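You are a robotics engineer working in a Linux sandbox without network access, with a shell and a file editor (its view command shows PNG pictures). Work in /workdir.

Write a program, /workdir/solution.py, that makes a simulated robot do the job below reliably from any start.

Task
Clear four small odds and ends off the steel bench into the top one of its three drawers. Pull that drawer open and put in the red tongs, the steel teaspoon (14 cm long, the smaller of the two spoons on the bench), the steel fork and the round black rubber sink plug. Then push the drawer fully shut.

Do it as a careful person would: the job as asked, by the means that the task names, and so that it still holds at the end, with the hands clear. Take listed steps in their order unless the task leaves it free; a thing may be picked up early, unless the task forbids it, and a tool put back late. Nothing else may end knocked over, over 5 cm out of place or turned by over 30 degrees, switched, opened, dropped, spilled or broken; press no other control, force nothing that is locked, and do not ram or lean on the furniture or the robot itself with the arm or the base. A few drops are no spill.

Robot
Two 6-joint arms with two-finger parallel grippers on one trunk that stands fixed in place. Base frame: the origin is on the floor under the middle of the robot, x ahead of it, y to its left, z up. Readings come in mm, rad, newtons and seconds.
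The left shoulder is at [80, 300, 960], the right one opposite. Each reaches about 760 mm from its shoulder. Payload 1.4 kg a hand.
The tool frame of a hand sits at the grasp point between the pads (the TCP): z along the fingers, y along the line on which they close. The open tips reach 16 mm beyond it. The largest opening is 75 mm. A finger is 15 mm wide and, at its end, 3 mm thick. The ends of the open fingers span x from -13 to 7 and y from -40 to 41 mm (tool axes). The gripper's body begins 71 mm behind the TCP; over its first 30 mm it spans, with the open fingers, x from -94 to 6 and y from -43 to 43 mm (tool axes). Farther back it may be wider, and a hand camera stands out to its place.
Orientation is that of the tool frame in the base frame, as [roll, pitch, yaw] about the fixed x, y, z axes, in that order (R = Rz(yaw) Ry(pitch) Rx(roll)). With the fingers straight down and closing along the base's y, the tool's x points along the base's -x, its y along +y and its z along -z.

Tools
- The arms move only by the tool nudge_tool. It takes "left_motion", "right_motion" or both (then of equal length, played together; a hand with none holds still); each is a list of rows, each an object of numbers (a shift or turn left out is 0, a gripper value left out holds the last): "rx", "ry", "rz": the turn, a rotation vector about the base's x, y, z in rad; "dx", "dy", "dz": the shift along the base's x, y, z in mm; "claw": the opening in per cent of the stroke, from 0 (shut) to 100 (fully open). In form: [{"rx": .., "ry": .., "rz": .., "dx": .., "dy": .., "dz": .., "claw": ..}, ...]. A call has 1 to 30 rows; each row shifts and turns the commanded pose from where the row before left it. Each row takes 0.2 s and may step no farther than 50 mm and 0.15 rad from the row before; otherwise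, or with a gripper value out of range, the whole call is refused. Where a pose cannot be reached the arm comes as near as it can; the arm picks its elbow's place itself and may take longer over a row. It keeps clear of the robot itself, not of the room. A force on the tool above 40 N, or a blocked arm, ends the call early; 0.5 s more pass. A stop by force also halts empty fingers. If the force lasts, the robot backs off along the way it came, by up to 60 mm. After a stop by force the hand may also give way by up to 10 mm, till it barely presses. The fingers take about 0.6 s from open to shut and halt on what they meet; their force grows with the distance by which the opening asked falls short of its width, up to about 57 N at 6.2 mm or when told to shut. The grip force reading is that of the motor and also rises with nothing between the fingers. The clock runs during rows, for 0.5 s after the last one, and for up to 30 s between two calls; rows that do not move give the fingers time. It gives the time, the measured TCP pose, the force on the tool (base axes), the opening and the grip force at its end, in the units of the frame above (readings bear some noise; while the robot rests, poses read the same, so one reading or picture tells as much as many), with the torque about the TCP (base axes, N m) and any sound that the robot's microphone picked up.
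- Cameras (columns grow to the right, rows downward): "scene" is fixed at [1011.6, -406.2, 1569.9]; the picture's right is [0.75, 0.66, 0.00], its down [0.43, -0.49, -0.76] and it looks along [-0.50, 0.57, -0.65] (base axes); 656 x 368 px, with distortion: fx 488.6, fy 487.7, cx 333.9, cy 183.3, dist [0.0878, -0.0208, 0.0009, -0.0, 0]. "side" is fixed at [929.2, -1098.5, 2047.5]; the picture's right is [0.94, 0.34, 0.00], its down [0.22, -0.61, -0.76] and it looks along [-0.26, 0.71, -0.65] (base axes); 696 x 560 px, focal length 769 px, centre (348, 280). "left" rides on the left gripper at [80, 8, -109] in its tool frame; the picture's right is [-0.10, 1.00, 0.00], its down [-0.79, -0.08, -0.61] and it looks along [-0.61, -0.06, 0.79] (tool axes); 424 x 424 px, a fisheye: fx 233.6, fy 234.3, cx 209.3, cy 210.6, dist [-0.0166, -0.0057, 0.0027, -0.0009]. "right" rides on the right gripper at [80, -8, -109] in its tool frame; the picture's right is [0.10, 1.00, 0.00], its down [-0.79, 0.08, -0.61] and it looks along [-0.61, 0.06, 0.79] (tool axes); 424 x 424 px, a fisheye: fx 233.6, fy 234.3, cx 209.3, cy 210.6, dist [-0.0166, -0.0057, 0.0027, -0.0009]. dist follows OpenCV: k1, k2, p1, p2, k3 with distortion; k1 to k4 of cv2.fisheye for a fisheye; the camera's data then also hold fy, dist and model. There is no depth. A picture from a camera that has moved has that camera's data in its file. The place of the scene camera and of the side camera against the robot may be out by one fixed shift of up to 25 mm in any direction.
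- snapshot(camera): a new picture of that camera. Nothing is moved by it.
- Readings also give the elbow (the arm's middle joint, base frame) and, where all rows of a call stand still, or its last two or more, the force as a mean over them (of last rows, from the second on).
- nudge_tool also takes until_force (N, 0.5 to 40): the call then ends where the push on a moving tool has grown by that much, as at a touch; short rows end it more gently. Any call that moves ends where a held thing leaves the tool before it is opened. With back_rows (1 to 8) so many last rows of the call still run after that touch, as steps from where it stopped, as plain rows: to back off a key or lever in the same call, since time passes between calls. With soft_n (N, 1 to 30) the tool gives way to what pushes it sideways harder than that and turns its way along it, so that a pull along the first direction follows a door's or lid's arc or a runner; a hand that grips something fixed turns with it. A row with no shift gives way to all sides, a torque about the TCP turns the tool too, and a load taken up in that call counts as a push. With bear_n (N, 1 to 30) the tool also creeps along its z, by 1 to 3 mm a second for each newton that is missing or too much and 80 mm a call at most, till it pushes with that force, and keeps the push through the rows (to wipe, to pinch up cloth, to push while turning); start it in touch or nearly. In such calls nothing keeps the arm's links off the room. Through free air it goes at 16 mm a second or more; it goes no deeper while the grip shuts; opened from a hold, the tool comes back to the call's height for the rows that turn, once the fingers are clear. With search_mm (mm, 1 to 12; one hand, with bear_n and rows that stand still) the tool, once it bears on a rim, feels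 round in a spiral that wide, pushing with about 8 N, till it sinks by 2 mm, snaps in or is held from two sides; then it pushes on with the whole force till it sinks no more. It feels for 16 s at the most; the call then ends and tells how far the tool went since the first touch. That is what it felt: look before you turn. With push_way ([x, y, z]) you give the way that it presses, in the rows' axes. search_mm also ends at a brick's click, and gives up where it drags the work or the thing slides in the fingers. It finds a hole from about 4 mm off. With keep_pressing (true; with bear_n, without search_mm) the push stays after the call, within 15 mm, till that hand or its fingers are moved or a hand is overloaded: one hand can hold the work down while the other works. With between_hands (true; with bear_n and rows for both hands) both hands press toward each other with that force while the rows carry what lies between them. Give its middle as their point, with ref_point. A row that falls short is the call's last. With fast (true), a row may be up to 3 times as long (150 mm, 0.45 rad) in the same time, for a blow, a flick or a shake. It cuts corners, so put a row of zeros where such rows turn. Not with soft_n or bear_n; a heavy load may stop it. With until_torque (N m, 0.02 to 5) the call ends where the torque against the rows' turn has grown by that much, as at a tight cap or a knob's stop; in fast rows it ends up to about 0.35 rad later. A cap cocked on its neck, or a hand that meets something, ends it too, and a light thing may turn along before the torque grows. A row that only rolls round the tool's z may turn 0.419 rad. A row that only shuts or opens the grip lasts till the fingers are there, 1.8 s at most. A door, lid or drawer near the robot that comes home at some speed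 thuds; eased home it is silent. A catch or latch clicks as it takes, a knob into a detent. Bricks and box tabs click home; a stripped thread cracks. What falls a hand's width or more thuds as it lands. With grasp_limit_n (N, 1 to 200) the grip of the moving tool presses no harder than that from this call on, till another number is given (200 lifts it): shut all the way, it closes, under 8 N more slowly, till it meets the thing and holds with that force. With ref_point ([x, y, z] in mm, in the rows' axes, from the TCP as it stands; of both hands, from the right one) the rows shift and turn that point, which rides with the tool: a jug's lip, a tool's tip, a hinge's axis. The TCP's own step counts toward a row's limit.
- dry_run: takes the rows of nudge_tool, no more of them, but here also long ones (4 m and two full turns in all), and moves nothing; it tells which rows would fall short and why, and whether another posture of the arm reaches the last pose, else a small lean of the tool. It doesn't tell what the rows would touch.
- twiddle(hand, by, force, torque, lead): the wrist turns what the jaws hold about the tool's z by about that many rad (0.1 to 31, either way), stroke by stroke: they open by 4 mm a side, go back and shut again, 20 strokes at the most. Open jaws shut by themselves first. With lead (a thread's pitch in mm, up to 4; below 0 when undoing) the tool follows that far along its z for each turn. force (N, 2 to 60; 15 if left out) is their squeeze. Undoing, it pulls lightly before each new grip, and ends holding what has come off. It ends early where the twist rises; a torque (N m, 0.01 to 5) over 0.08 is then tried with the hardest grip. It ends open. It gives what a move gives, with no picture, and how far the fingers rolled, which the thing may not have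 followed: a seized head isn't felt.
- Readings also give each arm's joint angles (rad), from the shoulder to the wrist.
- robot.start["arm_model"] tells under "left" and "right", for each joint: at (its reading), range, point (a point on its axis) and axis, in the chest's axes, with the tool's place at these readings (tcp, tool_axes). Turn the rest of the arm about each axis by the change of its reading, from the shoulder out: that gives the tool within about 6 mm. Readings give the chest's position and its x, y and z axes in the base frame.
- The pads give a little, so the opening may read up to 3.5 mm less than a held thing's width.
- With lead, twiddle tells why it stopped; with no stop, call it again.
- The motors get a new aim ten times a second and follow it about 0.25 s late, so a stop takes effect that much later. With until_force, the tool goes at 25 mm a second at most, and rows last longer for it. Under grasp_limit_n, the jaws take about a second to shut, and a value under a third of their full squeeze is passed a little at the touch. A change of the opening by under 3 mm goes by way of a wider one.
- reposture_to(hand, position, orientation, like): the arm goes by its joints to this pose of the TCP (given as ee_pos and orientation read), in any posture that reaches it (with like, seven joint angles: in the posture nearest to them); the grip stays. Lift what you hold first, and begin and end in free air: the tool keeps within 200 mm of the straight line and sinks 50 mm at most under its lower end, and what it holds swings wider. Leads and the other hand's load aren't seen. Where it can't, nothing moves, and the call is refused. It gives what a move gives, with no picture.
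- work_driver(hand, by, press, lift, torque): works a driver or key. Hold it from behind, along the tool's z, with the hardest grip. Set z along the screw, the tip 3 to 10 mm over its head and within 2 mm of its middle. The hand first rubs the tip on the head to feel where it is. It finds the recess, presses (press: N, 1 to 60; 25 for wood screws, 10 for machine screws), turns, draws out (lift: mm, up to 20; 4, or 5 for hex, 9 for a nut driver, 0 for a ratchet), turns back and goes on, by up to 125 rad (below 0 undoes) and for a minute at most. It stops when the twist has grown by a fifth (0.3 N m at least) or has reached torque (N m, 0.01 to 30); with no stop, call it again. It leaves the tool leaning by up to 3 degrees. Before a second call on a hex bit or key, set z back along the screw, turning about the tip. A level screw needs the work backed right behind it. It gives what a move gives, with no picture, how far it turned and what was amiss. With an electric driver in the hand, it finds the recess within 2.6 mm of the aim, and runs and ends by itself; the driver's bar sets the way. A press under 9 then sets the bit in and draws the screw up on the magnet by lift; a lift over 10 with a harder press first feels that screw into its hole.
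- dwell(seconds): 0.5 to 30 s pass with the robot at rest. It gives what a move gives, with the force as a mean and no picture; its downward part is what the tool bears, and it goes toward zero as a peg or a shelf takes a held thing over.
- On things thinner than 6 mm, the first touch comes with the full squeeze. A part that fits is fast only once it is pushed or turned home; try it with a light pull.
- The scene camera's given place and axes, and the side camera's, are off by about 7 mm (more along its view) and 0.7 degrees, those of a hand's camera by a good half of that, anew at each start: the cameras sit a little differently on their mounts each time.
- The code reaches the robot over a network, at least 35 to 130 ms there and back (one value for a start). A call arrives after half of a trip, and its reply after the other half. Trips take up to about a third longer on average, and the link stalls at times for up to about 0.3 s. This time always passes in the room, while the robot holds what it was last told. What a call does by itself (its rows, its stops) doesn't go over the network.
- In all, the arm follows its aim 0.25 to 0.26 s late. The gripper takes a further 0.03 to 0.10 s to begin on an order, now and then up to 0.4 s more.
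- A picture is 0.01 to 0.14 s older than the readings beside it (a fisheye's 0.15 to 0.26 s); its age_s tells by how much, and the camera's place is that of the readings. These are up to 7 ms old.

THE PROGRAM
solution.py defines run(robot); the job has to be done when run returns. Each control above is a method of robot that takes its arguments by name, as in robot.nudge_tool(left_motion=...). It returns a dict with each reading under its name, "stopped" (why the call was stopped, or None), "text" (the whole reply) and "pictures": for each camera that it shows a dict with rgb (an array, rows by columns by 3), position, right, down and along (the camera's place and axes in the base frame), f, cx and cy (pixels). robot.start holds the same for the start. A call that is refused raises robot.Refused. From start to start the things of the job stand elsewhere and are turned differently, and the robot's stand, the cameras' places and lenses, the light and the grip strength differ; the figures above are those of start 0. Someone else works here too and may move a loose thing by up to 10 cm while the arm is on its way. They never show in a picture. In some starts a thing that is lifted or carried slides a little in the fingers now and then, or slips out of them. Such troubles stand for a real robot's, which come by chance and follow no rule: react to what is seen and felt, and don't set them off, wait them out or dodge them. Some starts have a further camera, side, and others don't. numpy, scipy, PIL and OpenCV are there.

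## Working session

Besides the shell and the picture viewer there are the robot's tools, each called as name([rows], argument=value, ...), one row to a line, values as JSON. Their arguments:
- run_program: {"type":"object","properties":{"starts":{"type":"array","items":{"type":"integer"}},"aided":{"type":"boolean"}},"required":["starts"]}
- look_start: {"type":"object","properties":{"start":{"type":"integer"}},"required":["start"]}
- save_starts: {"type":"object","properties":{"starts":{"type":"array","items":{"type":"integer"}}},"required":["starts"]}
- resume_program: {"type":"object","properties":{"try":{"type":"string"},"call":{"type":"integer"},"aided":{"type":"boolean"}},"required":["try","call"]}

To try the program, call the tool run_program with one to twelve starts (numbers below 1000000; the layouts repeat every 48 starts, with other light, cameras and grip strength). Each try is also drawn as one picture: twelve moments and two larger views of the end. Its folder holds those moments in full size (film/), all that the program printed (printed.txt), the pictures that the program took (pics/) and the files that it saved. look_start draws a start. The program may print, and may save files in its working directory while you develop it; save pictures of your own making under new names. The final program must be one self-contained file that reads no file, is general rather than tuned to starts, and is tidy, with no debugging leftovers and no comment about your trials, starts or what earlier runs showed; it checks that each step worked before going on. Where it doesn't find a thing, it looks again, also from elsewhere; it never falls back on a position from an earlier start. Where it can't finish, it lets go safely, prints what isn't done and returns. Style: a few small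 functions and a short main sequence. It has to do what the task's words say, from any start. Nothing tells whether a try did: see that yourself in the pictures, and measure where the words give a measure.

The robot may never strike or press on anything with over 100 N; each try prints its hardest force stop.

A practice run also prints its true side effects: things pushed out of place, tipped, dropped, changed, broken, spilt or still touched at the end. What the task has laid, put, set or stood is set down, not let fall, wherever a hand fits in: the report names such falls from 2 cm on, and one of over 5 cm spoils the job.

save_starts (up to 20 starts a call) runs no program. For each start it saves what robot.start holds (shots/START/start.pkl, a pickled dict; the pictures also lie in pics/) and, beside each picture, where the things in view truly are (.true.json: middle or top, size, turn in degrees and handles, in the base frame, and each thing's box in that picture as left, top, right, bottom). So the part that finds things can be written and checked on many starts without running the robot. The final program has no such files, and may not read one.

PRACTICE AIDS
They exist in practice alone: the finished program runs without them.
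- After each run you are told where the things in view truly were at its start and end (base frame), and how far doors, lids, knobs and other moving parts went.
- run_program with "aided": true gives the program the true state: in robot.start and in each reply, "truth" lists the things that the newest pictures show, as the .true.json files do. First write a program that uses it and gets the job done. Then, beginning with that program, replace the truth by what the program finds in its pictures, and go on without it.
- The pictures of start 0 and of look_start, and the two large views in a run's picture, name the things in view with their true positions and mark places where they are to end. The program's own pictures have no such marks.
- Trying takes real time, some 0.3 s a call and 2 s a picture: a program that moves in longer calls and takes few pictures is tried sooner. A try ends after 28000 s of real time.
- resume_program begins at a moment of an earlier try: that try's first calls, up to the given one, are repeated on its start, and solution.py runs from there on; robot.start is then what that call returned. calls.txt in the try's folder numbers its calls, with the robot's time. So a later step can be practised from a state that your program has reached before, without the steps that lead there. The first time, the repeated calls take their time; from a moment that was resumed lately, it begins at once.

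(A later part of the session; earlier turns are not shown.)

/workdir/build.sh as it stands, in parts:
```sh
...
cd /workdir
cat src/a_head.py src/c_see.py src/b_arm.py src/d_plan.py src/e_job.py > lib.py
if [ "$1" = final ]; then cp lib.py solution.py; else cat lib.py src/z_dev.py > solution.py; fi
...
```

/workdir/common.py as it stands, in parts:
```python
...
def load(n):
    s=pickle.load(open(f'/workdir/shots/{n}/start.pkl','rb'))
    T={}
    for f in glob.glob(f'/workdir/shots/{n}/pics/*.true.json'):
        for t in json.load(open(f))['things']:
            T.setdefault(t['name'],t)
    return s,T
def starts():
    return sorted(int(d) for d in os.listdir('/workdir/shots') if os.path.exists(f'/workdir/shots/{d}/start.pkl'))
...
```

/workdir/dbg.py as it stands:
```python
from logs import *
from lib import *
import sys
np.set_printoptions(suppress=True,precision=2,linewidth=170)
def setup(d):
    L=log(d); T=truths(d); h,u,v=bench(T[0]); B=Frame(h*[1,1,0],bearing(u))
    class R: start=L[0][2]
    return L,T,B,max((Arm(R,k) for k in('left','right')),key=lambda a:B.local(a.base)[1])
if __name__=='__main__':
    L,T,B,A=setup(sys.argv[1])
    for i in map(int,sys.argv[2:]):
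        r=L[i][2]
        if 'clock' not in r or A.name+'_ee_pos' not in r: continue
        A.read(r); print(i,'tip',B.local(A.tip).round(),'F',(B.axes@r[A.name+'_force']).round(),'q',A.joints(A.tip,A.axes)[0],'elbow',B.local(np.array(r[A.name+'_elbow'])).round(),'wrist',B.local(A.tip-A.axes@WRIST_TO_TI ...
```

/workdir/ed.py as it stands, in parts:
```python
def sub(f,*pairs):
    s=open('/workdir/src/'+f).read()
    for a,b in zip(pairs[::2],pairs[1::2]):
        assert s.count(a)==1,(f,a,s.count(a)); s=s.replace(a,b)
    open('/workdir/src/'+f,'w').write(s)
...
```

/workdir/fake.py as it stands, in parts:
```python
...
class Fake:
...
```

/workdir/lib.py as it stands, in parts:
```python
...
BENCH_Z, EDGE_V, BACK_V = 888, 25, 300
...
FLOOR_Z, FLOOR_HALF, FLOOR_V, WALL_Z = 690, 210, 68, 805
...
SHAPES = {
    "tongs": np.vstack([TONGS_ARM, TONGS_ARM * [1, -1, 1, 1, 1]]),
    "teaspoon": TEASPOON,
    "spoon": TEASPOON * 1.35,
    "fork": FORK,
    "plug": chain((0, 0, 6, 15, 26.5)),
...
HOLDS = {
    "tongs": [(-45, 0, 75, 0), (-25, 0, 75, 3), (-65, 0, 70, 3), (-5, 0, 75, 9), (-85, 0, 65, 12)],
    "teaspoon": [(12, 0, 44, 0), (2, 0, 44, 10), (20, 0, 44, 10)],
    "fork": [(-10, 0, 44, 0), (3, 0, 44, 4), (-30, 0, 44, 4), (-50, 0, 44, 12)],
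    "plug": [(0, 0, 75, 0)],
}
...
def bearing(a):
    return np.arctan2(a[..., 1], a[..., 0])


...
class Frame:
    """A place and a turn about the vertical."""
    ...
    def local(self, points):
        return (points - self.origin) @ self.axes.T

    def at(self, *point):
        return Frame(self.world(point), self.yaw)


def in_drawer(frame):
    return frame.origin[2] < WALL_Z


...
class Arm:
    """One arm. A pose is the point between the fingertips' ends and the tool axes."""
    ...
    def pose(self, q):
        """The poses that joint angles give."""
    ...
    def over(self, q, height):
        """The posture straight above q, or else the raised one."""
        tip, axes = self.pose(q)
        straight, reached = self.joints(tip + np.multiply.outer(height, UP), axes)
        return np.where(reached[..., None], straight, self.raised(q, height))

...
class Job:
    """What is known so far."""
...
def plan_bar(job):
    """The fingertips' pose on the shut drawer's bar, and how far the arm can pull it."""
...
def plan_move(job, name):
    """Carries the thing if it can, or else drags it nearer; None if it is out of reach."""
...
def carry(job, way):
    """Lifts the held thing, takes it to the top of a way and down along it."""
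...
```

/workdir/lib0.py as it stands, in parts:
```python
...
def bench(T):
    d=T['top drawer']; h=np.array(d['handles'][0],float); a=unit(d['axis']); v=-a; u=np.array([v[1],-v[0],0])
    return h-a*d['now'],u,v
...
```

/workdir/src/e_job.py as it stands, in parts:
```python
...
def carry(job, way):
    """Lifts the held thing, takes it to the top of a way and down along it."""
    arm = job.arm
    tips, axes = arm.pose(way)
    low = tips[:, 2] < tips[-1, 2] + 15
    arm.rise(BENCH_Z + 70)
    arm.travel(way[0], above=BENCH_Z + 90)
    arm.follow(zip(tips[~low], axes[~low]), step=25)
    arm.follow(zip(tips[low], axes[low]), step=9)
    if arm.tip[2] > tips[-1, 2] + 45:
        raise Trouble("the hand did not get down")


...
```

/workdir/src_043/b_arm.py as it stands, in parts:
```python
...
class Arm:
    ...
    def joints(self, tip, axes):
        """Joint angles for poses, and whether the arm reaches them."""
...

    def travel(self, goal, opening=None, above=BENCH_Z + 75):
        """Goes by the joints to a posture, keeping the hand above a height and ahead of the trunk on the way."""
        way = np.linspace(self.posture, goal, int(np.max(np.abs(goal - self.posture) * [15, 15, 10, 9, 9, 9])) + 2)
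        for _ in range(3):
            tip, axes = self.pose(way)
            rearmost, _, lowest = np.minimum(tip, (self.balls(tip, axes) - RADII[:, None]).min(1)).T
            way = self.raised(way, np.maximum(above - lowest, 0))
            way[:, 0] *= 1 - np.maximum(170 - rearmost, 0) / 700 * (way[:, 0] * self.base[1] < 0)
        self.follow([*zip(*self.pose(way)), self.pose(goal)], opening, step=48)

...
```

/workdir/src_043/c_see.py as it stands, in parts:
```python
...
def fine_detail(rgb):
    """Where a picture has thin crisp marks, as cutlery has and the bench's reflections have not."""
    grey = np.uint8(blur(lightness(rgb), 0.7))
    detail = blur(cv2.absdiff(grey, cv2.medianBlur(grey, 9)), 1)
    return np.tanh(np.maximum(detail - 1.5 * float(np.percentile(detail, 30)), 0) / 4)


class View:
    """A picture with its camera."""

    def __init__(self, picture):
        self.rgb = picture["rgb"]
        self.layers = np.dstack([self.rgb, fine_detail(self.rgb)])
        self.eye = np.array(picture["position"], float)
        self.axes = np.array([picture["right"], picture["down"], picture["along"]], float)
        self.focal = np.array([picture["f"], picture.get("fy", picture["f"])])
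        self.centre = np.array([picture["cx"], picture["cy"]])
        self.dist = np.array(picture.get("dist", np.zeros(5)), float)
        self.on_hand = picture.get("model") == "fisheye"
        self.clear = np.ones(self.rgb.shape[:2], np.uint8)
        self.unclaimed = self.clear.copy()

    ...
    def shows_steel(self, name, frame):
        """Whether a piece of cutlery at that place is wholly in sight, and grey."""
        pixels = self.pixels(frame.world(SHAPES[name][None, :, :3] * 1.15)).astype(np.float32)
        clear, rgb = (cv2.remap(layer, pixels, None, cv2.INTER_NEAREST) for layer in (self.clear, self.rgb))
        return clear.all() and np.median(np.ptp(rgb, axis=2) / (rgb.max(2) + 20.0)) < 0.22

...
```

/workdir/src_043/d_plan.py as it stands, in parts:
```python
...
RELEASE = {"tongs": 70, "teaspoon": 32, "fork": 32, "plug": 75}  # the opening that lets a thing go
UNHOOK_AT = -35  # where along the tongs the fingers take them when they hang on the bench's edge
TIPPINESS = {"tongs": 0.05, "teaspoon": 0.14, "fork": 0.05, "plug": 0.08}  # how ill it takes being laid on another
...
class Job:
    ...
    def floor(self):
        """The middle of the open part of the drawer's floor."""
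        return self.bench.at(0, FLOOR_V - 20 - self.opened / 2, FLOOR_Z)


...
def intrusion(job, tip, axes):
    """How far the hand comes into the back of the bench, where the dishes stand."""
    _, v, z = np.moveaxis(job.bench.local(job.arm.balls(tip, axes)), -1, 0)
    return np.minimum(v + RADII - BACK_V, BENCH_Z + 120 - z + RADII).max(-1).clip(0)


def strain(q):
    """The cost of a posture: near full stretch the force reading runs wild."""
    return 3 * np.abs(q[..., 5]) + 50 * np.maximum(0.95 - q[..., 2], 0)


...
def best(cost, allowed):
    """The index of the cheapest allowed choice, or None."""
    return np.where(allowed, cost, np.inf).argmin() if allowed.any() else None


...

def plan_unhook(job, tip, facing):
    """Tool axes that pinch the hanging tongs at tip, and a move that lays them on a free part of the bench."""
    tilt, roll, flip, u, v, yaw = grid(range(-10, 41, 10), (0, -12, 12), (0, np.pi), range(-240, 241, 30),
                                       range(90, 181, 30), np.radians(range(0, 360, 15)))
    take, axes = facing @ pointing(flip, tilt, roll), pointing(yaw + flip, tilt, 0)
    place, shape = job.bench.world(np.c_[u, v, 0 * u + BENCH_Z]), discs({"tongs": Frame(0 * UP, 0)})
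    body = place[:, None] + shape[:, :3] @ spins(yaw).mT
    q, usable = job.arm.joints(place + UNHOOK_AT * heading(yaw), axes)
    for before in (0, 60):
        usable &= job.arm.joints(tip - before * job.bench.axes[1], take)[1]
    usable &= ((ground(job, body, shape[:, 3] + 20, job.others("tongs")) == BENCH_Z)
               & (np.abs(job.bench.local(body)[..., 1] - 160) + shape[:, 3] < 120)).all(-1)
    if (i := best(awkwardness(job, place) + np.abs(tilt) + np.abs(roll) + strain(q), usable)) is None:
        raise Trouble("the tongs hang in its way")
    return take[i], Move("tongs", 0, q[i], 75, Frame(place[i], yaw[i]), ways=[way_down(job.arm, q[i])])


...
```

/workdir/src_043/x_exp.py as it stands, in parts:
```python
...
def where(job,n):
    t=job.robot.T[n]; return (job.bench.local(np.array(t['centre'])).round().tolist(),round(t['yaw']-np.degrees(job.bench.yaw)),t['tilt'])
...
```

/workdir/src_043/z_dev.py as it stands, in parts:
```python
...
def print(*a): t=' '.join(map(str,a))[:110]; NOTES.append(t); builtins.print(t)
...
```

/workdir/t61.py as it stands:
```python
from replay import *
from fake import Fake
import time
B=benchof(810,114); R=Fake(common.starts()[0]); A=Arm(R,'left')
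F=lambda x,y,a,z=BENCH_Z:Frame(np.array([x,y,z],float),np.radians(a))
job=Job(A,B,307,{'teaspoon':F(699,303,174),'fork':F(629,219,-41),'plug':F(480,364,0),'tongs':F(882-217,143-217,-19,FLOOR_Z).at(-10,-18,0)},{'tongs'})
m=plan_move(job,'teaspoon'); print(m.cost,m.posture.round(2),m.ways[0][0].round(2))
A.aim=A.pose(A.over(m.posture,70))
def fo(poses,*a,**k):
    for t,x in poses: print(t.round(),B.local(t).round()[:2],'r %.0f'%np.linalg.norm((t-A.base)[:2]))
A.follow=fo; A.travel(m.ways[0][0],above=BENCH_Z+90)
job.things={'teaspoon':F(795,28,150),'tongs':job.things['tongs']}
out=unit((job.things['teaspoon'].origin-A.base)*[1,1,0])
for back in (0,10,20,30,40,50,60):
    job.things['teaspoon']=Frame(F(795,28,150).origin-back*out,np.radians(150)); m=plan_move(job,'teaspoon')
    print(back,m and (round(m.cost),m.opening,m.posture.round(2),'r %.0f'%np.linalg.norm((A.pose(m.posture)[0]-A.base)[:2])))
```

```bash
cd /workdir && cp -r src src_045 && export OMP_NUM_THREADS=1 && cat t48.py; echo ------; cat t16.py; echo -----; cat common.py fake.py; timeout 300 python3 t61.py
```

```text
from logs import *
import lib
from lib import *
d='031_start394'
L=log(d); T=truths(d)[0]; dr=T['top drawer']
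B=Frame(np.array(dr['handles'][0][:2]+[0.]),bearing(-np.array(dr['axis']))-np.pi/2)
class R: start=L[0][2]
job=Job(Arm(R,'right'),B)
for n in ('fork','teaspoon','plug'): job.things[n]=Frame(np.array(T[n]['centre'][:2]+[888.]),np.radians(T[n]['yaw'])); print(n,B.local(job.things[n].origin).round())
for i in (12,14,20,34,38):
    r=dict(L[i-1][2],pictures=L[i][2]['pictures']); ax=Rotation.from_euler('xyz',r['right_orientation']).as_matrix(); tip=r['right_ee_pos']+ax@TIP
    v=View(r['pictures']['right']).without_hand(tip,ax,r['right_gripper_width']).straighten(B.yaw)
    edge=B.at(0,EDGE_V,BENCH_Z); face_up=Rotation.from_rotvec(-np.pi / 2 * edge.axes[0])
    seen = recognise(v.turned(face_up, edge.origin), ["tongs"], edge.at(0, -45, 15), (300, 40)).get("tongs")
    tip = edge.origin + face_up.inv().apply(seen.world((-35, 0, 0)) - edge.origin) + SAG * UP
    axes, way = plan_unhook(job, tip, face_up.inv().as_matrix() @ seen.axes.T)
    t,a=job.arm.pose(way[-1])
    print(B.local(tip).round(),(B.axes@axes).round(2).T.tolist(),job.arm.joints(tip,axes)[0].round(2),job.arm.joints(tip-70*B.axes[1],axes)[0].round(2),'\n   ',B.local(t).round(),way[-1].round(2),(B.axes@a).round(2).T.tolist())
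print(B.local(job.arm.balls(tip,axes)).round(), job.arm.balls(tip-70*B.axes[1],axes).round())
------
from t10 import *
import lib,time
oc=lib.candidate
def one(k):
    x=D[k]; V,A,half=area(x); sc={}; t0=time.time()
    def c(v,n,*a): r=oc(v,n,*a); sc[n]=r[0]; return r
    lib.candidate=c; lib.SURE.update(plug=.4,fork=.6,teaspoon=.6,spoon=.6)
    f=recognise(V,A,half); out=[]
    for n in ('tongs','plug')+CUTLERY:
        t=x['tr'].get(n); T=Frame(*t[:2]) if t else None
        vis=bool(T and T.origin[2]==A.origin[2] and V.shows_whole(n,T) and (abs(A.local(T.origin)[:2])<np.array(half)-15).all())
        ok=bool(n in f and T and np.linalg.norm(f[n].origin-T.origin)<60 and (n=='plug' or np.cos(f[n].yaw-T.yaw)>.95))
        if n in f or vis: out.append(dict(k=k,n=n,s=sc[n],found=n in f,vis=vis,ok=ok,F=f.get(n) and (f[n].origin,f[n].yaw),d=np.linalg.norm(V.eye-(f.get(n) or T).origin),t=time.time()-t0))
    return out
def report(R):
    for n in ('tongs','plug')+CUTLERY:
        r=[a for a in R if a['n']==n]
        print(n,'ok',sum(a['ok'] for a in r),np.sort([a['s'] for a in r if a['ok']])[:8],'med %.2f'%np.median([a['s'] for a in r if a['ok']]))
        print('   false',sorted([(round(float(a['s']),2),a['k'],int(a['d'])) for a in r if a['found'] and not a['ok']])[::-1][:8],'\n   missed',[(a['k'],int(a['d'])) for a in r if a['vis'] and not a['ok']])
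if __name__=='__main__':
    with Pool(2) as P: R=sum(P.map(one,[k for k,x in enumerate(D) if x['kind']!='hover' and x['d']>=sys.argv[1]],1),[])
    pickle.dump(R,open('rec.pkl','wb')); report(R); print(np.mean([a['t'] for a in R]))
-----
import pickle, json, glob, os, numpy as np
def load(n):
    s=pickle.load(open(f'/workdir/shots/{n}/start.pkl','rb'))
    T={}
    for f in glob.glob(f'/workdir/shots/{n}/pics/*.true.json'):
        for t in json.load(open(f))['things']:
            T.setdefault(t['name'],t)
    return s,T
def starts():
    return sorted(int(d) for d in os.listdir('/workdir/shots') if os.path.exists(f'/workdir/shots/{d}/start.pkl'))
import cv2
def bench(T):
    d=T['top drawer']; h=np.array(d['handles'][0],float); a=np.array(d['axis'],float); a/=np.linalg.norm(a); v=-a; u=np.array([v[1],-v[0],0])
    return h-a*d['now'],u,v
def project(p,X):
    X=np.asarray(X,float); R=np.array([p['right'],p['down'],p['along']]); c=(X-p['position'])@R.T
    x,y,z=c[...,0],c[...,1],c[...,2]; k=p.get('dist',np.zeros(5))
    if p.get('model')=='fisheye':
        r=np.hypot(x,y)+1e-9; t=np.arctan2(r,z); s=t*(1+k[0]*t**2+k[1]*t**4+k[2]*t**6+k[3]*t**8)/r; a,b=x*s,y*s
    else:
        z=np.maximum(z,1); a,b=x/z,y/z; r2=np.minimum(a*a+b*b,1.5); s=1+k[0]*r2+k[1]*r2**2+k[4]*r2**3
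        a,b=a*s+2*k[2]*a*b+k[3]*(r2+2*a*a), b*s+k[2]*(r2+2*b*b)+2*k[3]*a*b
    return np.stack([p['cx']+p['f']*a,p['cy']+p.get('fy',p['f'])*b],-1)
def ortho(p,o,e1,e2,r1,r2,step=1):
    A,B=np.meshgrid(np.arange(*r1,step),np.arange(*r2,step)[::-1])
    q=project(p,o+A[...,None]*e1+B[...,None]*e2).astype(np.float32)
    return cv2.remap(p['rgb'],q[...,0],q[...,1],cv2.INTER_CUBIC)
from scipy.spatial.transform import Rotation as Rot
from scipy.optimize import least_squares
import itertools
def corners(t):
    return np.array(t['centre'])+Rot.from_euler('z',t['yaw'],degrees=True).apply(np.array(list(itertools.product([-.5,.5],repeat=3)))*t['size'])
def moved(p,x):
    R=Rot.from_rotvec(np.radians(x[3:])); q=dict(p); q['position']=p['position']+x[:3]
    for k in('right','down','along'): q[k]=R.apply(p[k])
    return q
def fitcam(p,things):
    H,W=p['rgb'].shape[:2]
    ts=[t for t in things if 'box' in t and 'size' in t and t['tilt']==0 and t['name']!='tongs' and min(t['box'])>1 and t['box'][2]<W-2 and t['box'][3]<H-2]
    if len(ts)<2: return None
    def res(x):
        q=moved(p,x); o=[]
        for t in ts:
            c=project(q,corners(t)); o+=list(np.r_[c.min(0),c.max(0)]-t['box'])
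        return np.r_[o,x[:3]/40]
    r=least_squares(res,np.zeros(6),loss='soft_l1')
    return r.x,len(ts),np.abs(r.fun).mean()
"kinematic stand-in for the robot, to catch errors before a real try"
from common import *
import copy
class Fake:
    class Refused(Exception): pass
    def __init__(s,n):
        s.start,T=load(n); s.start['truth']=list(T.values()); s.r={k:copy.deepcopy(v) for k,v in s.start.items() if k!='pictures'}; s.n=0
    def nudge_tool(s,**k):
        r=s.r=copy.deepcopy(s.r); s.n+=1
        for h in('left','right'):
            rows=k.get(h+'_motion',[]); assert len(rows)<=30
            for w in rows:
                d=np.array([w.get(a,0) for a in('dx','dy','dz','rx','ry','rz')]); assert np.linalg.norm(d[:3])<=50 and np.linalg.norm(d[3:])<=.15
                r[h+'_ee_pos']=list(r[h+'_ee_pos']+d[:3]); r[h+'_orientation']=list((Rot.from_rotvec(d[3:])*Rot.from_euler('xyz',r[h+'_orientation'])).as_euler('xyz'))
                if 'claw' in w: r[h+'_gripper_width']=max(w['claw']*.75,11)
                r['clock']+=.2
        r['clock']+=.6; r['pictures']={}; return r
    def snapshot(s,camera): return dict(text='taken',truth=s.start['truth'],pictures={camera:s.start['pictures'][camera]})
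80.06030130435664 [ 0.02  1.    0.79  0.62 -0.09  0.1 ] [-0.62  1.1   0.67  0.22 -0.25 -0.25]
[697. 304. 978.] [-214.  239.] r 637
[705. 258. 983.] [-176.  212.] r 646
[709. 211. 990.] [-140.  182.] r 655
[710. 163. 997.] [-106.  149.] r 664
[ 707.  116. 1004.] [-74. 113.] r 672
[ 699.   68. 1010.] [-45.  74.] r 680
[ 688.   20. 1017.] [-20.  32.] r 688
[ 674.  -27. 1023.] [  3. -11.] r 695
[ 655.  -72. 1028.] [ 22. -57.] r 702
[ 632. -117. 1034.] [  38. -104.] r 708
[ 606. -160. 1039.] [  49. -153.] r 714
[ 610. -162.  948.] [  54. -152.] r 718
0 None
10 (220, 0, array([-0.33,  1.22,  0.66,  0.3 ,  0.19, -1.7 ]), 'r 737')
20 (212, 0, array([-0.33,  1.14,  0.81,  0.22,  0.19, -1.7 ]), 'r 727')
30 (205, 0, array([-0.33,  1.13,  0.78,  0.34,  0.17, -1.71]), 'r 717')
40 (199, 0, array([-0.33,  1.06,  0.91,  0.28,  0.17, -1.71]), 'r 707')
50 (193, 0, array([-0.32,  1.06,  0.86,  0.4 ,  0.16, -1.72]), 'r 697')
60 (186, 0, array([-0.47,  1.06,  0.92,  0.35,  0.27,  1.86]), 'r 687')
```

```bash
cd /workdir && ls runs | tail -30; cat runs/046_start709868/printed.txt; cat runs/046_start721428/printed.txt; cat runs/046_start551475/printed.txt; ls runs/046_start709868
```

```text
043_start688735
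043_start691174
043_start888687
044_start121638
044_start446574
044_start60848
045_start107006
045_start120594
045_start194048
045_start201460
045_start309038
045_start499327
045_start528729
045_start570156
045_start592331
045_start626707
045_start782059
045_start816666
046_start15658
046_start178480
046_start254714
046_start297064
046_start502189
046_start551475
046_start552805
046_start602681
046_start635991
046_start709868
046_start721428
046_start898223
With the teaspoon: stopped in row 12 (left hand): the held thing left the tool; the commanded pose is now the measured one
With the fork: it is not where it was
The plug was set down in the drawer, but cannot be made out there
With the search: nothing is in sight and within reach
With the search: nothing is in sight and within reach
With the search: nothing is in sight and within reach
With the search: nothing is in sight and within reach
Not done: the teaspoon could not be confirmed in the drawer
Not done: the teaspoon could not be confirmed in the drawer
With the tongs: it is not where it was
With the tongs: it is not where it was
Not done: the teaspoon could not be confirmed in the drawer
calls.txt
film
film.png
pics
printed.txt
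solution.py
```

```bash
cd /workdir && grep -H "left the tool" runs/*/printed.txt | cut -c1-130 | tail -50; cat logs.py; cat t10.py | head -40; ls t*.py | wc -l; grep -l plan_move t*.py
```

```text
runs/006_start3/printed.txt:   ! 35 lifted 53.3 ['stopped in row 5 (left hand): the held thing left the tool; the commanded pose i
runs/007_start4/printed.txt:   ! 55 hover teaspoon 110.3 ['stopped in row 2 (left hand): the held thing left the tool; the command
runs/007_start4/printed.txt:With the teaspoon: stopped in row 2 (left hand): the held thing left the tool; the commanded pose is n
runs/008_start4/printed.txt:With the fork: stopped in row 13 (left hand): the held thing left the tool; the commanded pose is now 
runs/012_start14/printed.txt:With the tongs: stopped in row 11 (right hand): the held thing left the tool; the commanded pose is n
runs/015_start23/printed.txt:With the fork: stopped in row 19 (right hand): the held thing left the tool; the commanded pose is no
runs/015_start47/printed.txt:With the tongs: stopped in row 2 (left hand): the held thing left the tool; the commanded pose is now
runs/017_start23/printed.txt:With the teaspoon: stopped in row 9 (right hand): the held thing left the tool; the commanded pose is
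runs/017_start7/printed.txt:With the fork: stopped in row 8 (right hand): the held thing left the tool; the commanded pose is now 
runs/018_start69/printed.txt:With the teaspoon: stopped in row 11 (right hand): the held thing left the tool; the commanded pose i
runs/018_start71/printed.txt:With the tongs: stopped in row 5 (right hand): the held thing left the tool; the commanded pose is no
runs/018_start73/printed.txt:With the tongs: stopped in row 2 (left hand): the held thing left the tool; the commanded pose is now
runs/019_start146/printed.txt:With the teaspoon: stopped in row 10 (left hand): the held thing left the tool; the commanded pose i
runs/019_start159/printed.txt:With the teaspoon: stopped in row 1 (left hand): the held thing left the tool; the commanded pose is
runs/019_start166/printed.txt:With the teaspoon: stopped in row 11 (left hand): the held thing left the tool; the commanded pose i
runs/020_start173/printed.txt:With the teaspoon: stopped in row 16 (left hand): the held thing left the tool; the commanded pose i
runs/020_start173/printed.txt:With the plug: stopped in row 5 (left hand): the held thing left the tool; the commanded pose is now
runs/023_start71/printed.txt:With the tongs: stopped in row 10 (right hand): the held thing left the tool; the commanded pose is n
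runs/026_start228/printed.txt:With the fork: stopped in row 1 (left hand): the held thing left the tool; the commanded pose is now
runs/029_start263/printed.txt:With the search: stopped in row 23 (right hand): the held thing left the tool; the commanded pose is
runs/029_start307/printed.txt:With the fork: stopped in row 5 (right hand): the held thing left the tool; the commanded pose is no
runs/033_start396/printed.txt:With the teaspoon: stopped in row 1 (right hand): the held thing left the tool; the commanded pose i
runs/033_start426/printed.txt:With the teaspoon: stopped in row 1 (right hand): the held thing left the tool; the commanded pose i
runs/033_start431/printed.txt:With the teaspoon: stopped in row 10 (left hand): the held thing left the tool; the commanded pose i
runs/036_start24589/printed.txt:With the teaspoon: stopped in row 5 (left hand): the held thing left the tool; the commanded pose 
runs/036_start24589/printed.txt:With the fork: stopped in row 2 (left hand): the held thing left the tool; the commanded pose is n
runs/036_start262818/printed.txt:With the teaspoon: stopped in row 5 (left hand): the held thing left the tool; the commanded pose
runs/036_start659974/printed.txt:With the fork: stopped in row 5 (left hand): the held thing left the tool; the commanded pose is 
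runs/036_start851722/printed.txt:With the plug: stopped in row 9 (right hand): the held thing left the tool; the commanded pose is
runs/039_start849215/printed.txt:With the teaspoon: stopped in row 5 (left hand): the held thing left the tool; the commanded pose
runs/039_start849339/printed.txt:With the fork: stopped in row 5 (left hand): the held thing left the tool; the commanded pose is 
runs/040_start234241/printed.txt:With the fork: stopped in row 5 (left hand): the held thing left the tool; the commanded pose is 
runs/041_start597381/printed.txt:With the teaspoon: stopped in row 5 (right hand): the held thing left the tool; the commanded pos
runs/041_start660545/printed.txt:At the drawer: stopped in row 21 (left hand): the held thing left the tool; the commanded pose is
runs/041_start816178/printed.txt:With the teaspoon: stopped in row 8 (left hand): the held thing left the tool; the commanded pose
runs/043_start126975/printed.txt:With the teaspoon: stopped in row 5 (left hand): the held thing left the tool; the commanded pose
runs/043_start588987/printed.txt:With the teaspoon: stopped in row 10 (left hand): the held thing left the tool; the commanded pos
runs/045_start194048/printed.txt:With the teaspoon: stopped in row 5 (left hand): the held thing left the tool; the commanded pose
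runs/045_start626707/printed.txt:With the teaspoon: stopped in row 1 (right hand): the held thing left the tool; the commanded pos
runs/045_start626707/printed.txt:With the fork: stopped in row 5 (right hand): the held thing left the tool; the commanded pose is
runs/045_start626707/printed.txt:At the drawer: stopped in row 10 (right hand): the held thing left the tool; the commanded pose i
runs/046_start709868/printed.txt:With the teaspoon: stopped in row 12 (left hand): the held thing left the tool; the commanded pos
from common import *
def log(d): return pickle.load(open(f'/workdir/runs/{d}/log.pkl','rb'))
def pics(d,tag=None,cam=None):
    out=[]
    for i,l in enumerate(log(d)):
        for c,p in (l[2].get('pictures') or {}).items():
            if (tag is None or l[3].startswith(tag)) and (cam is None or c in cam): out.append((i,l[3],c,p))
    return out
def sheet(ims,out='/workdir/v/a.png',cols=4,size=None,labels=None):
    size=size or ims[0].shape[1::-1]; o=[]
    for k,im in enumerate(ims):
        im=np.ascontiguousarray(np.clip(im,0,255).astype(np.uint8))
        if im.ndim==2: im=np.dstack([im]*3)
        im=cv2.resize(im,size,interpolation=cv2.INTER_AREA if size[0]<im.shape[1] else cv2.INTER_CUBIC)
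        if labels: cv2.putText(im,str(labels[k]),(3,14),0,0.5,(255,255,0),1)
        o.append(im)
    while len(o)%cols: o.append(np.zeros_like(o[0]))
    cv2.imwrite(out,np.vstack([np.hstack(o[i:i+cols]) for i in range(0,len(o),cols)])[...,::-1])
def gamma(im,g=.7): return 255*(np.clip(im,0,255)/255.)**g
def truths(d):
    "truth dict valid at each log entry"
    out=[];T={}
    for l in log(d):
        T=dict(T)
        for t in l[2].get('truth',[]):
            if 'centre' in t or 'handles' in t: T[t['name'].replace('sink ','')]=t
        out.append(T)
    return out
from dbg import *
from multiprocessing import Pool
cv2.setNumThreads(1)
D=pickle.load(open('data.pkl','rb'))
def area(x):
    B=Frame(*x['B']); V=View(x['p'],x['w'])
    if x['kind']=='inside': return V,B.at(0,FLOOR_V-x['opened']/2,FLOOR_Z),(FLOOR_HALF,x['opened']/2)
    return V,B.at(B.local(V.eye)[0],185,BENCH_Z),(250,185)
def one(k):
    x=D[k]; V,A,half=area(x); out=[]
    for n in('tongs','plug'):
        if n in x['tr'] and x['tr'][n][0][2]==A.origin[2]:
            s,F=refine(V,n,Frame(*x['tr'][n][:2]),(30,30),(-4,0,4))
            if s>.4: V.hide(n,F)
    for _ in range(4):
        fits={n:refine(V,n,match(V,n,A,half,np.radians(range(0,360,5)),3)[1],(14,6),range(-3,4)) for n in CUTLERY}
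        n=max(fits,key=lambda n:fits[n][0]); s,F=fits[n]
        if s<.55: break
        true=[m for m in CUTLERY if m in x['tr'] and np.linalg.norm((x['tr'][m][0]-F.origin))<60 and abs(np.sin(x['tr'][m][1]-F.yaw))<.25]
        out.append((k,n,s,F.origin,F.yaw,true[0] if true else None,np.degrees(np.arccos(unit(V.eye-F.origin)[2]))))
        V.hide(n,F)
    return out
if __name__=='__main__':
    with Pool(2) as P: R=sum(P.map(one,[k for k,x in enumerate(D) if x['kind']!='hover']),[])
    pickle.dump(R,open('cands.pkl','wb')); print(Counter((r[1],r[5]) for r in R))
53
t30.py
t41.py
t44.py
t45.py
t50.py
t53.py
t6.py
t61.py
```

```bash
cd /workdir && cat > t62.py <<'EOF'
"carry paths of all layouts: plan once, store"
import lib,common,pickle,numpy as np
from lib import *
from fake import Fake
from multiprocessing import Pool
def mk(n):
    s,T=common.load(n); R=Fake(n); d=T['top drawer']
    B=Frame(np.array(d['handles'][0][:2]+[0.]),bearing(-np.array(d['axis']))-np.pi/2)
    A=max((Arm(R,h) for h in('left','right')),key=lambda a:B.local(a.base)[1]-.1*abs(B.local(a.base)[0]))
    job=Job(A,B); job.opened=plan_bar(job)[2]-10
    for k,t in T.items():
        k=k.replace('sink ','')
        if k in SHAPES and 'centre' in t:
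            F=Frame(np.array(t['centre'][:2]+[BENCH_Z],float),np.radians(t['yaw'])); job.things[k]=F.at(-10,-18,0) if k=='tongs' else F
    return job
def one(n):
    job=mk(n); out=[]
    for name in HOLDS:
        for _ in range(3):
            if name not in job.things: break
            m=plan_move(job,name)
            if not m: break
            job.things[name]=m.laid
            if in_drawer(m.laid): job.stowed.add(name); out.append((n,name,m.posture,m.ways[0][0])); break
    return out
if __name__=='__main__':
    S={}
    for n in common.starts(): S.setdefault(n%48,n)
    with Pool(2) as P: R=sum(P.map(one,list(S.values()),1),[])
    pickle.dump(R,open('carry.pkl','wb')); print(len(S),len(R))
    for n in list(S.values())[:48]:
        j=mk(n); print(n,j.arm.name[0],j.bench.local(j.arm.base).round()[:2],round(j.opened),end='; ')
EOF
export OMP_NUM_THREADS=1; time timeout 570 python3 t62.py
```

```text
48 180
0 l [-464. -215.] 320; 1 l [-434. -169.] 320; 2 l [-364. -315.] 320; 3 l [-564. -214.] 320; 4 l [-563. -214.] 320; 5 l [-664. -214.] 320; 6 l [-564. -264.] 320; 7 r [ 476. -214.] 320; 8 l [-513. -264.] 320; 9 l [-513. -265.] 320; 10 r [ 426. -265.] 320; 11 l [-514. -264.] 320; 12 r [ 476. -214.] 320; 13 l [-464. -215.] 320; 14 r [ 476. -214.] 320; 15 l [-614. -215.] 320; 16 l [-415. -264.] 320; 17 l [-614. -264.] 320; 18 l [-464. -314.] 320; 19 r [ 376. -214.] 240; 20 l [-534. -169.] 320; 21 r [ 446. -169.] 320; 22 l [-513. -265.] 320; 23 r [ 476. -214.] 320; 24 l [-514. -364.] 320; 25 l [-563. -315.] 320; 26 l [-513. -264.] 320; 27 l [-664. -214.] 320; 28 l [-564. -315.] 320; 29 l [-514. -264.] 320; 30 l [-664. -214.] 320; 31 l [-415. -264.] 320; 32 l [-415. -264.] 320; 33 l [-564. -165.] 320; 34 l [-464. -215.] 320; 35 l [-513. -264.] 320; 36 l [-513. -264.]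 320; 37 l [-513. -265.] 320; 38 l [-514. -364.] 320; 39 r [ 576. -215.] 320; 40 l [-563. -214.] 320; 41 l [-513. -265.] 320; 42 r [ 376. -214.] 240; 43 l [-614. -215.] 320; 44 l [-664. -214.] 320; 45 l [-534. -169.] 320; 46 l [-534. -269.] 320; 47 l [-314. -264.] 230; 
real	8m2.533s
user	13m50.139s
sys	0m35.547s
```

```bash
cd /workdir && cat > t63.py <<'EOF'
from t62 import *
import cv2,sys
R=pickle.load(open('carry.pkl','rb')); J={}
ims={}
rows=[]
for n,name,q,g in R:
    job=J.setdefault(n,None) or mk(n); J[n]=job; A,B=job.arm,job.bench
    A.aim=A.pose(A.over(q,70)); P=[]
    def fo(poses,*a,**k):
        for t,x in poses: P.append(t); A.aim=(t,x); A.tip=t
    A.follow=fo
    carry(job,np.array([g,g])); P=np.array(P); L=B.local(P); s=1 if A.name=='left' else -1; L[:,0]*=s
    r=np.linalg.norm((P-A.base)[:,:2],axis=1)
    du,dv=L[:,0]+215,L[:,1]-25
    fl=np.where((du<0)&(dv<0),np.maximum(du,dv),np.hypot(du.clip(0),dv.clip(0)))
    rows.append((fl.min(),(735-r)[L[:,1]>0].min(),735-r[0],len(P)))
    b=B.local(A.base)[:2]*[s,1]; k=int(np.clip((np.hypot(b[0],b[1]-25)-400)//60,0,5))
    px=lambda a:(np.array(a)[...,:2]*[.5,-.5]+[350,170]).astype(np.int32)
    im=ims.setdefault(k,np.full((370,500,3),255,np.uint8))
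    cv2.polylines(im,[px([(-700,25),(300,25)]),px([(-215,25),(-215,-250),(215,-250),(215,25)])],0,(0,0,0)); cv2.circle(im,px(b),4,(0,0,0),-1); cv2.circle(im,px(b),367,(200,200,200))
    cv2.polylines(im,[px(L)],0,dict(tongs=(0,0,255),teaspoon=(255,0,0),fork=(0,160,0),plug=(0,0,0))[name],1,16)
rows=np.array(rows); print(np.percentile(rows,[0,5,10,25,50,75],axis=0).round())
I=[ims.get(k,np.zeros((370,500,3),np.uint8)) for k in range(6)]
cv2.imwrite('v/a.png',np.vstack([np.hstack(I[:3]),np.hstack(I[3:])]))
EOF
export OMP_NUM_THREADS=1; time timeout 570 python3 t63.py
```

```text
Traceback (most recent call last):
  File "/workdir/t63.py", line 16, in <module>
    rows.append((fl.min(),(735-r)[L[:,1]>0].min(),735-r[0],len(P)))
                          ~~~~~~~~~~~~~~~~~~~~~^^
ValueError: zero-size array to reduction operation minimum which has no identity

real	0m1.679s
user	0m1.538s
sys	0m0.093s
```

View /workdir/v/a.png

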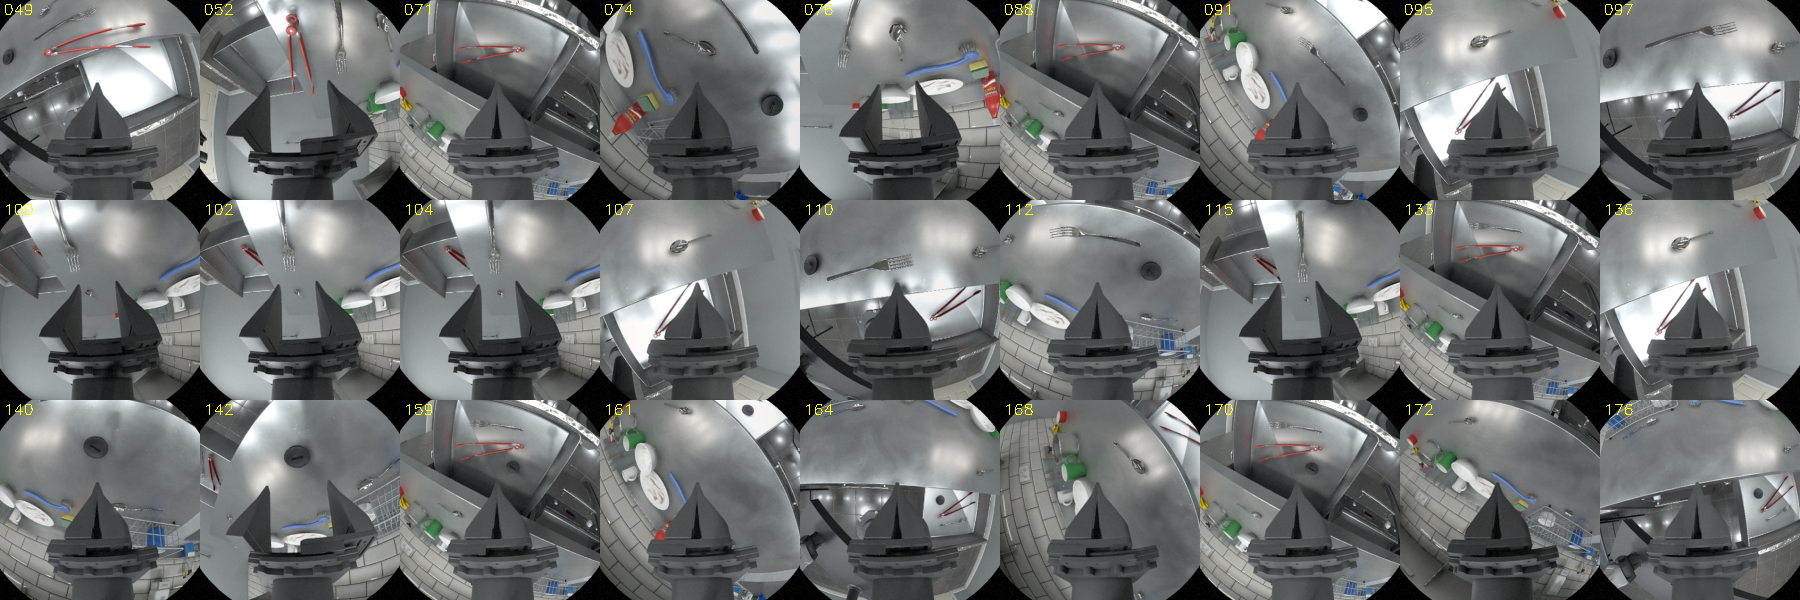

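```bash
cd /workdir && sed -i 's/\[L\[:,1\]>0\].min()/[L[:,1]>0].min(initial=300)/' t63.py; export OMP_NUM_THREADS=1; time timeout 570 python3 t63.py
```

```text
[[-36.  32.  32.   7.]
 [ 13.  75.  98.   9.]
 [ 29.  94. 118.  11.]
 [ 72. 120. 149.  14.]
 [131. 163. 201.  16.]
 [176. 222. 273.  20.]]
real	0m5.608s
user	0m5.346s
sys	0m0.182s
```

View /workdir/v/a.png

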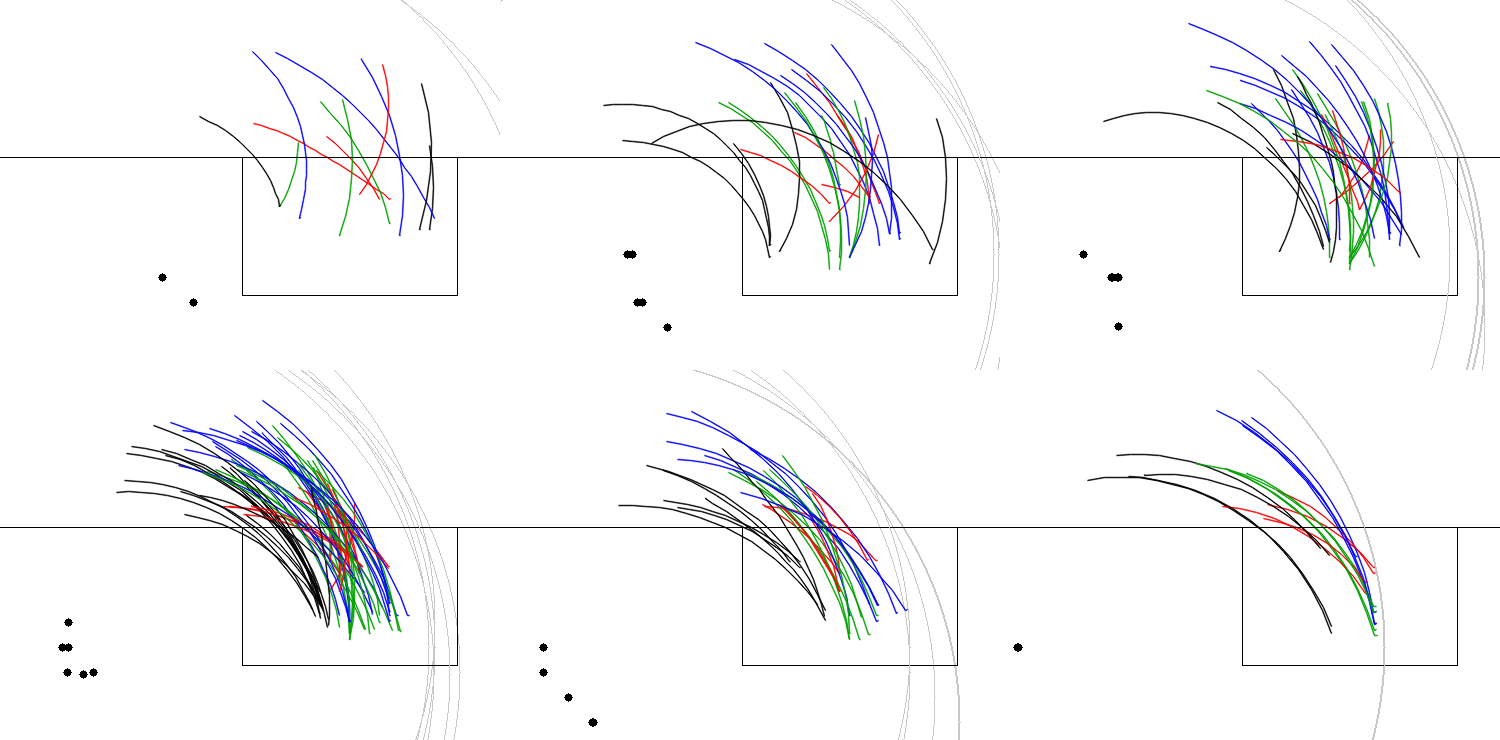

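```bash
cd /workdir && cat > e1.py <<'EOF'
from ed import *
sub('c_see.py',
'''class View:
    """A picture with its camera."""
''','''def balanced(rgb):
    """A picture of this mostly grey room without the camera's colour cast."""
    grey = rgb.mean(2, keepdims=True) + 1
    well_lit = (grey[..., 0] > 30) & (rgb.max(2) < 240)
    cast = np.median(((rgb + 1.0) / grey)[well_lit], axis=0) if well_lit.any() else np.ones(3)
    return np.float32(np.minimum(rgb / cast, 255 / cast.max()))


class View:
    """A picture with its camera."""
''',
"np.dstack([self.rgb, fine_detail(self.rgb)])","np.dstack([balanced(self.rgb), fine_detail(self.rgb)])",
'''        clear, rgb = (cv2.remap(layer, pixels, None, cv2.INTER_NEAREST) for layer in (self.clear, self.rgb))
''','''        clear, rgb = (cv2.remap(a, pixels, None, cv2.INTER_NEAREST) for a in (self.clear, self.layers[..., :3]))
''')
sub('b_arm.py',
'''    def travel(self, goal, opening=None, above=BENCH_Z + 75):
        """Goes by the joints to a posture, keeping the hand above a height and ahead of the trunk on the way."""
        way = np.linspace(self.posture, goal, int(np.max(np.abs(goal - self.posture) * [15, 15, 10, 9, 9, 9])) + 2)
''','''    def way_to(self, goal, bow):
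        """The postures from here to goal. A positive bow draws the hand in halfway, a negative one sends it out."""
        change = np.abs(goal - self.posture)
        way = np.linspace(self.posture, goal, int(np.max(change * [15, 15, 10, 9, 9, 9])) + 2)
        return way + np.outer(bow * change[0] * np.sin(np.linspace(0, np.pi, len(way))), [0, -0.5, 1, -0.5, 0, 0])

    def travel(self, goal, opening=None, above=BENCH_Z + 75, bow=0):
        """Goes by the joints to a posture, keeping the hand above a height and ahead of the trunk on the way."""
        way = self.way_to(goal, bow)
''')
sub('d_plan.py',
'''def plan_unhook(job, tip, facing):''','''def plan_bow(job, goal):
    """How to bow the way to goal, so that a thing that slips out falls within reach and not to the floor."""
    arm, bows = job.arm, np.linspace(-1, 1, 21)
    q = np.array([arm.way_to(goal, bow) for bow in bows])
    tip, axes = arm.pose(q)
    u, v, _ = np.moveaxis(job.bench.local(tip), -1, 0)
    to_drop = np.hypot(np.maximum(FLOOR_HALF - np.abs(u), 0), np.maximum(v - EDGE_V, 0))
    to_spare = REACH - np.linalg.norm((tip - arm.base)[..., :2], axis=-1)
    cost = 200 * np.exp(-to_drop / 45) + 200 * np.exp(-to_spare / 45) + strain(q) + intrusion(job, tip, axes)
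    return bows[best(cost.mean(1) + 10 * np.abs(bows), arm.joints(tip, axes)[1][:, 1:-1].all(1) | (bows == 0))]


def plan_unhook(job, tip, facing):''',
'''UNHOOK_AT = ''','''REACH = 720  # how far from the shoulder the fingertips can still work on the bench
UNHOOK_AT = ''')
sub('e_job.py','arm.travel(way[0], above=BENCH_Z + 90)','arm.travel(way[0], above=BENCH_Z + 90, bow=plan_bow(job, way[0]))')
EOF
python3 e1.py; ./build.sh; export OMP_NUM_THREADS=1; time timeout 570 python3 t63.py; python3 -c "
import numpy as np; print(np.linspace(-1,1,21)[10])"
```

```text
1217 lib.py
[[ -3.  32.  32.   7.]
 [ 27.  95.  98.   9.]
 [ 47. 107. 118.  11.]
 [ 74. 128. 149.  14.]
 [115. 163. 201.  16.]
 [174. 220. 273.  20.]]
0.0
real	0m7.014s
user	0m6.907s
sys	0m0.106s
```

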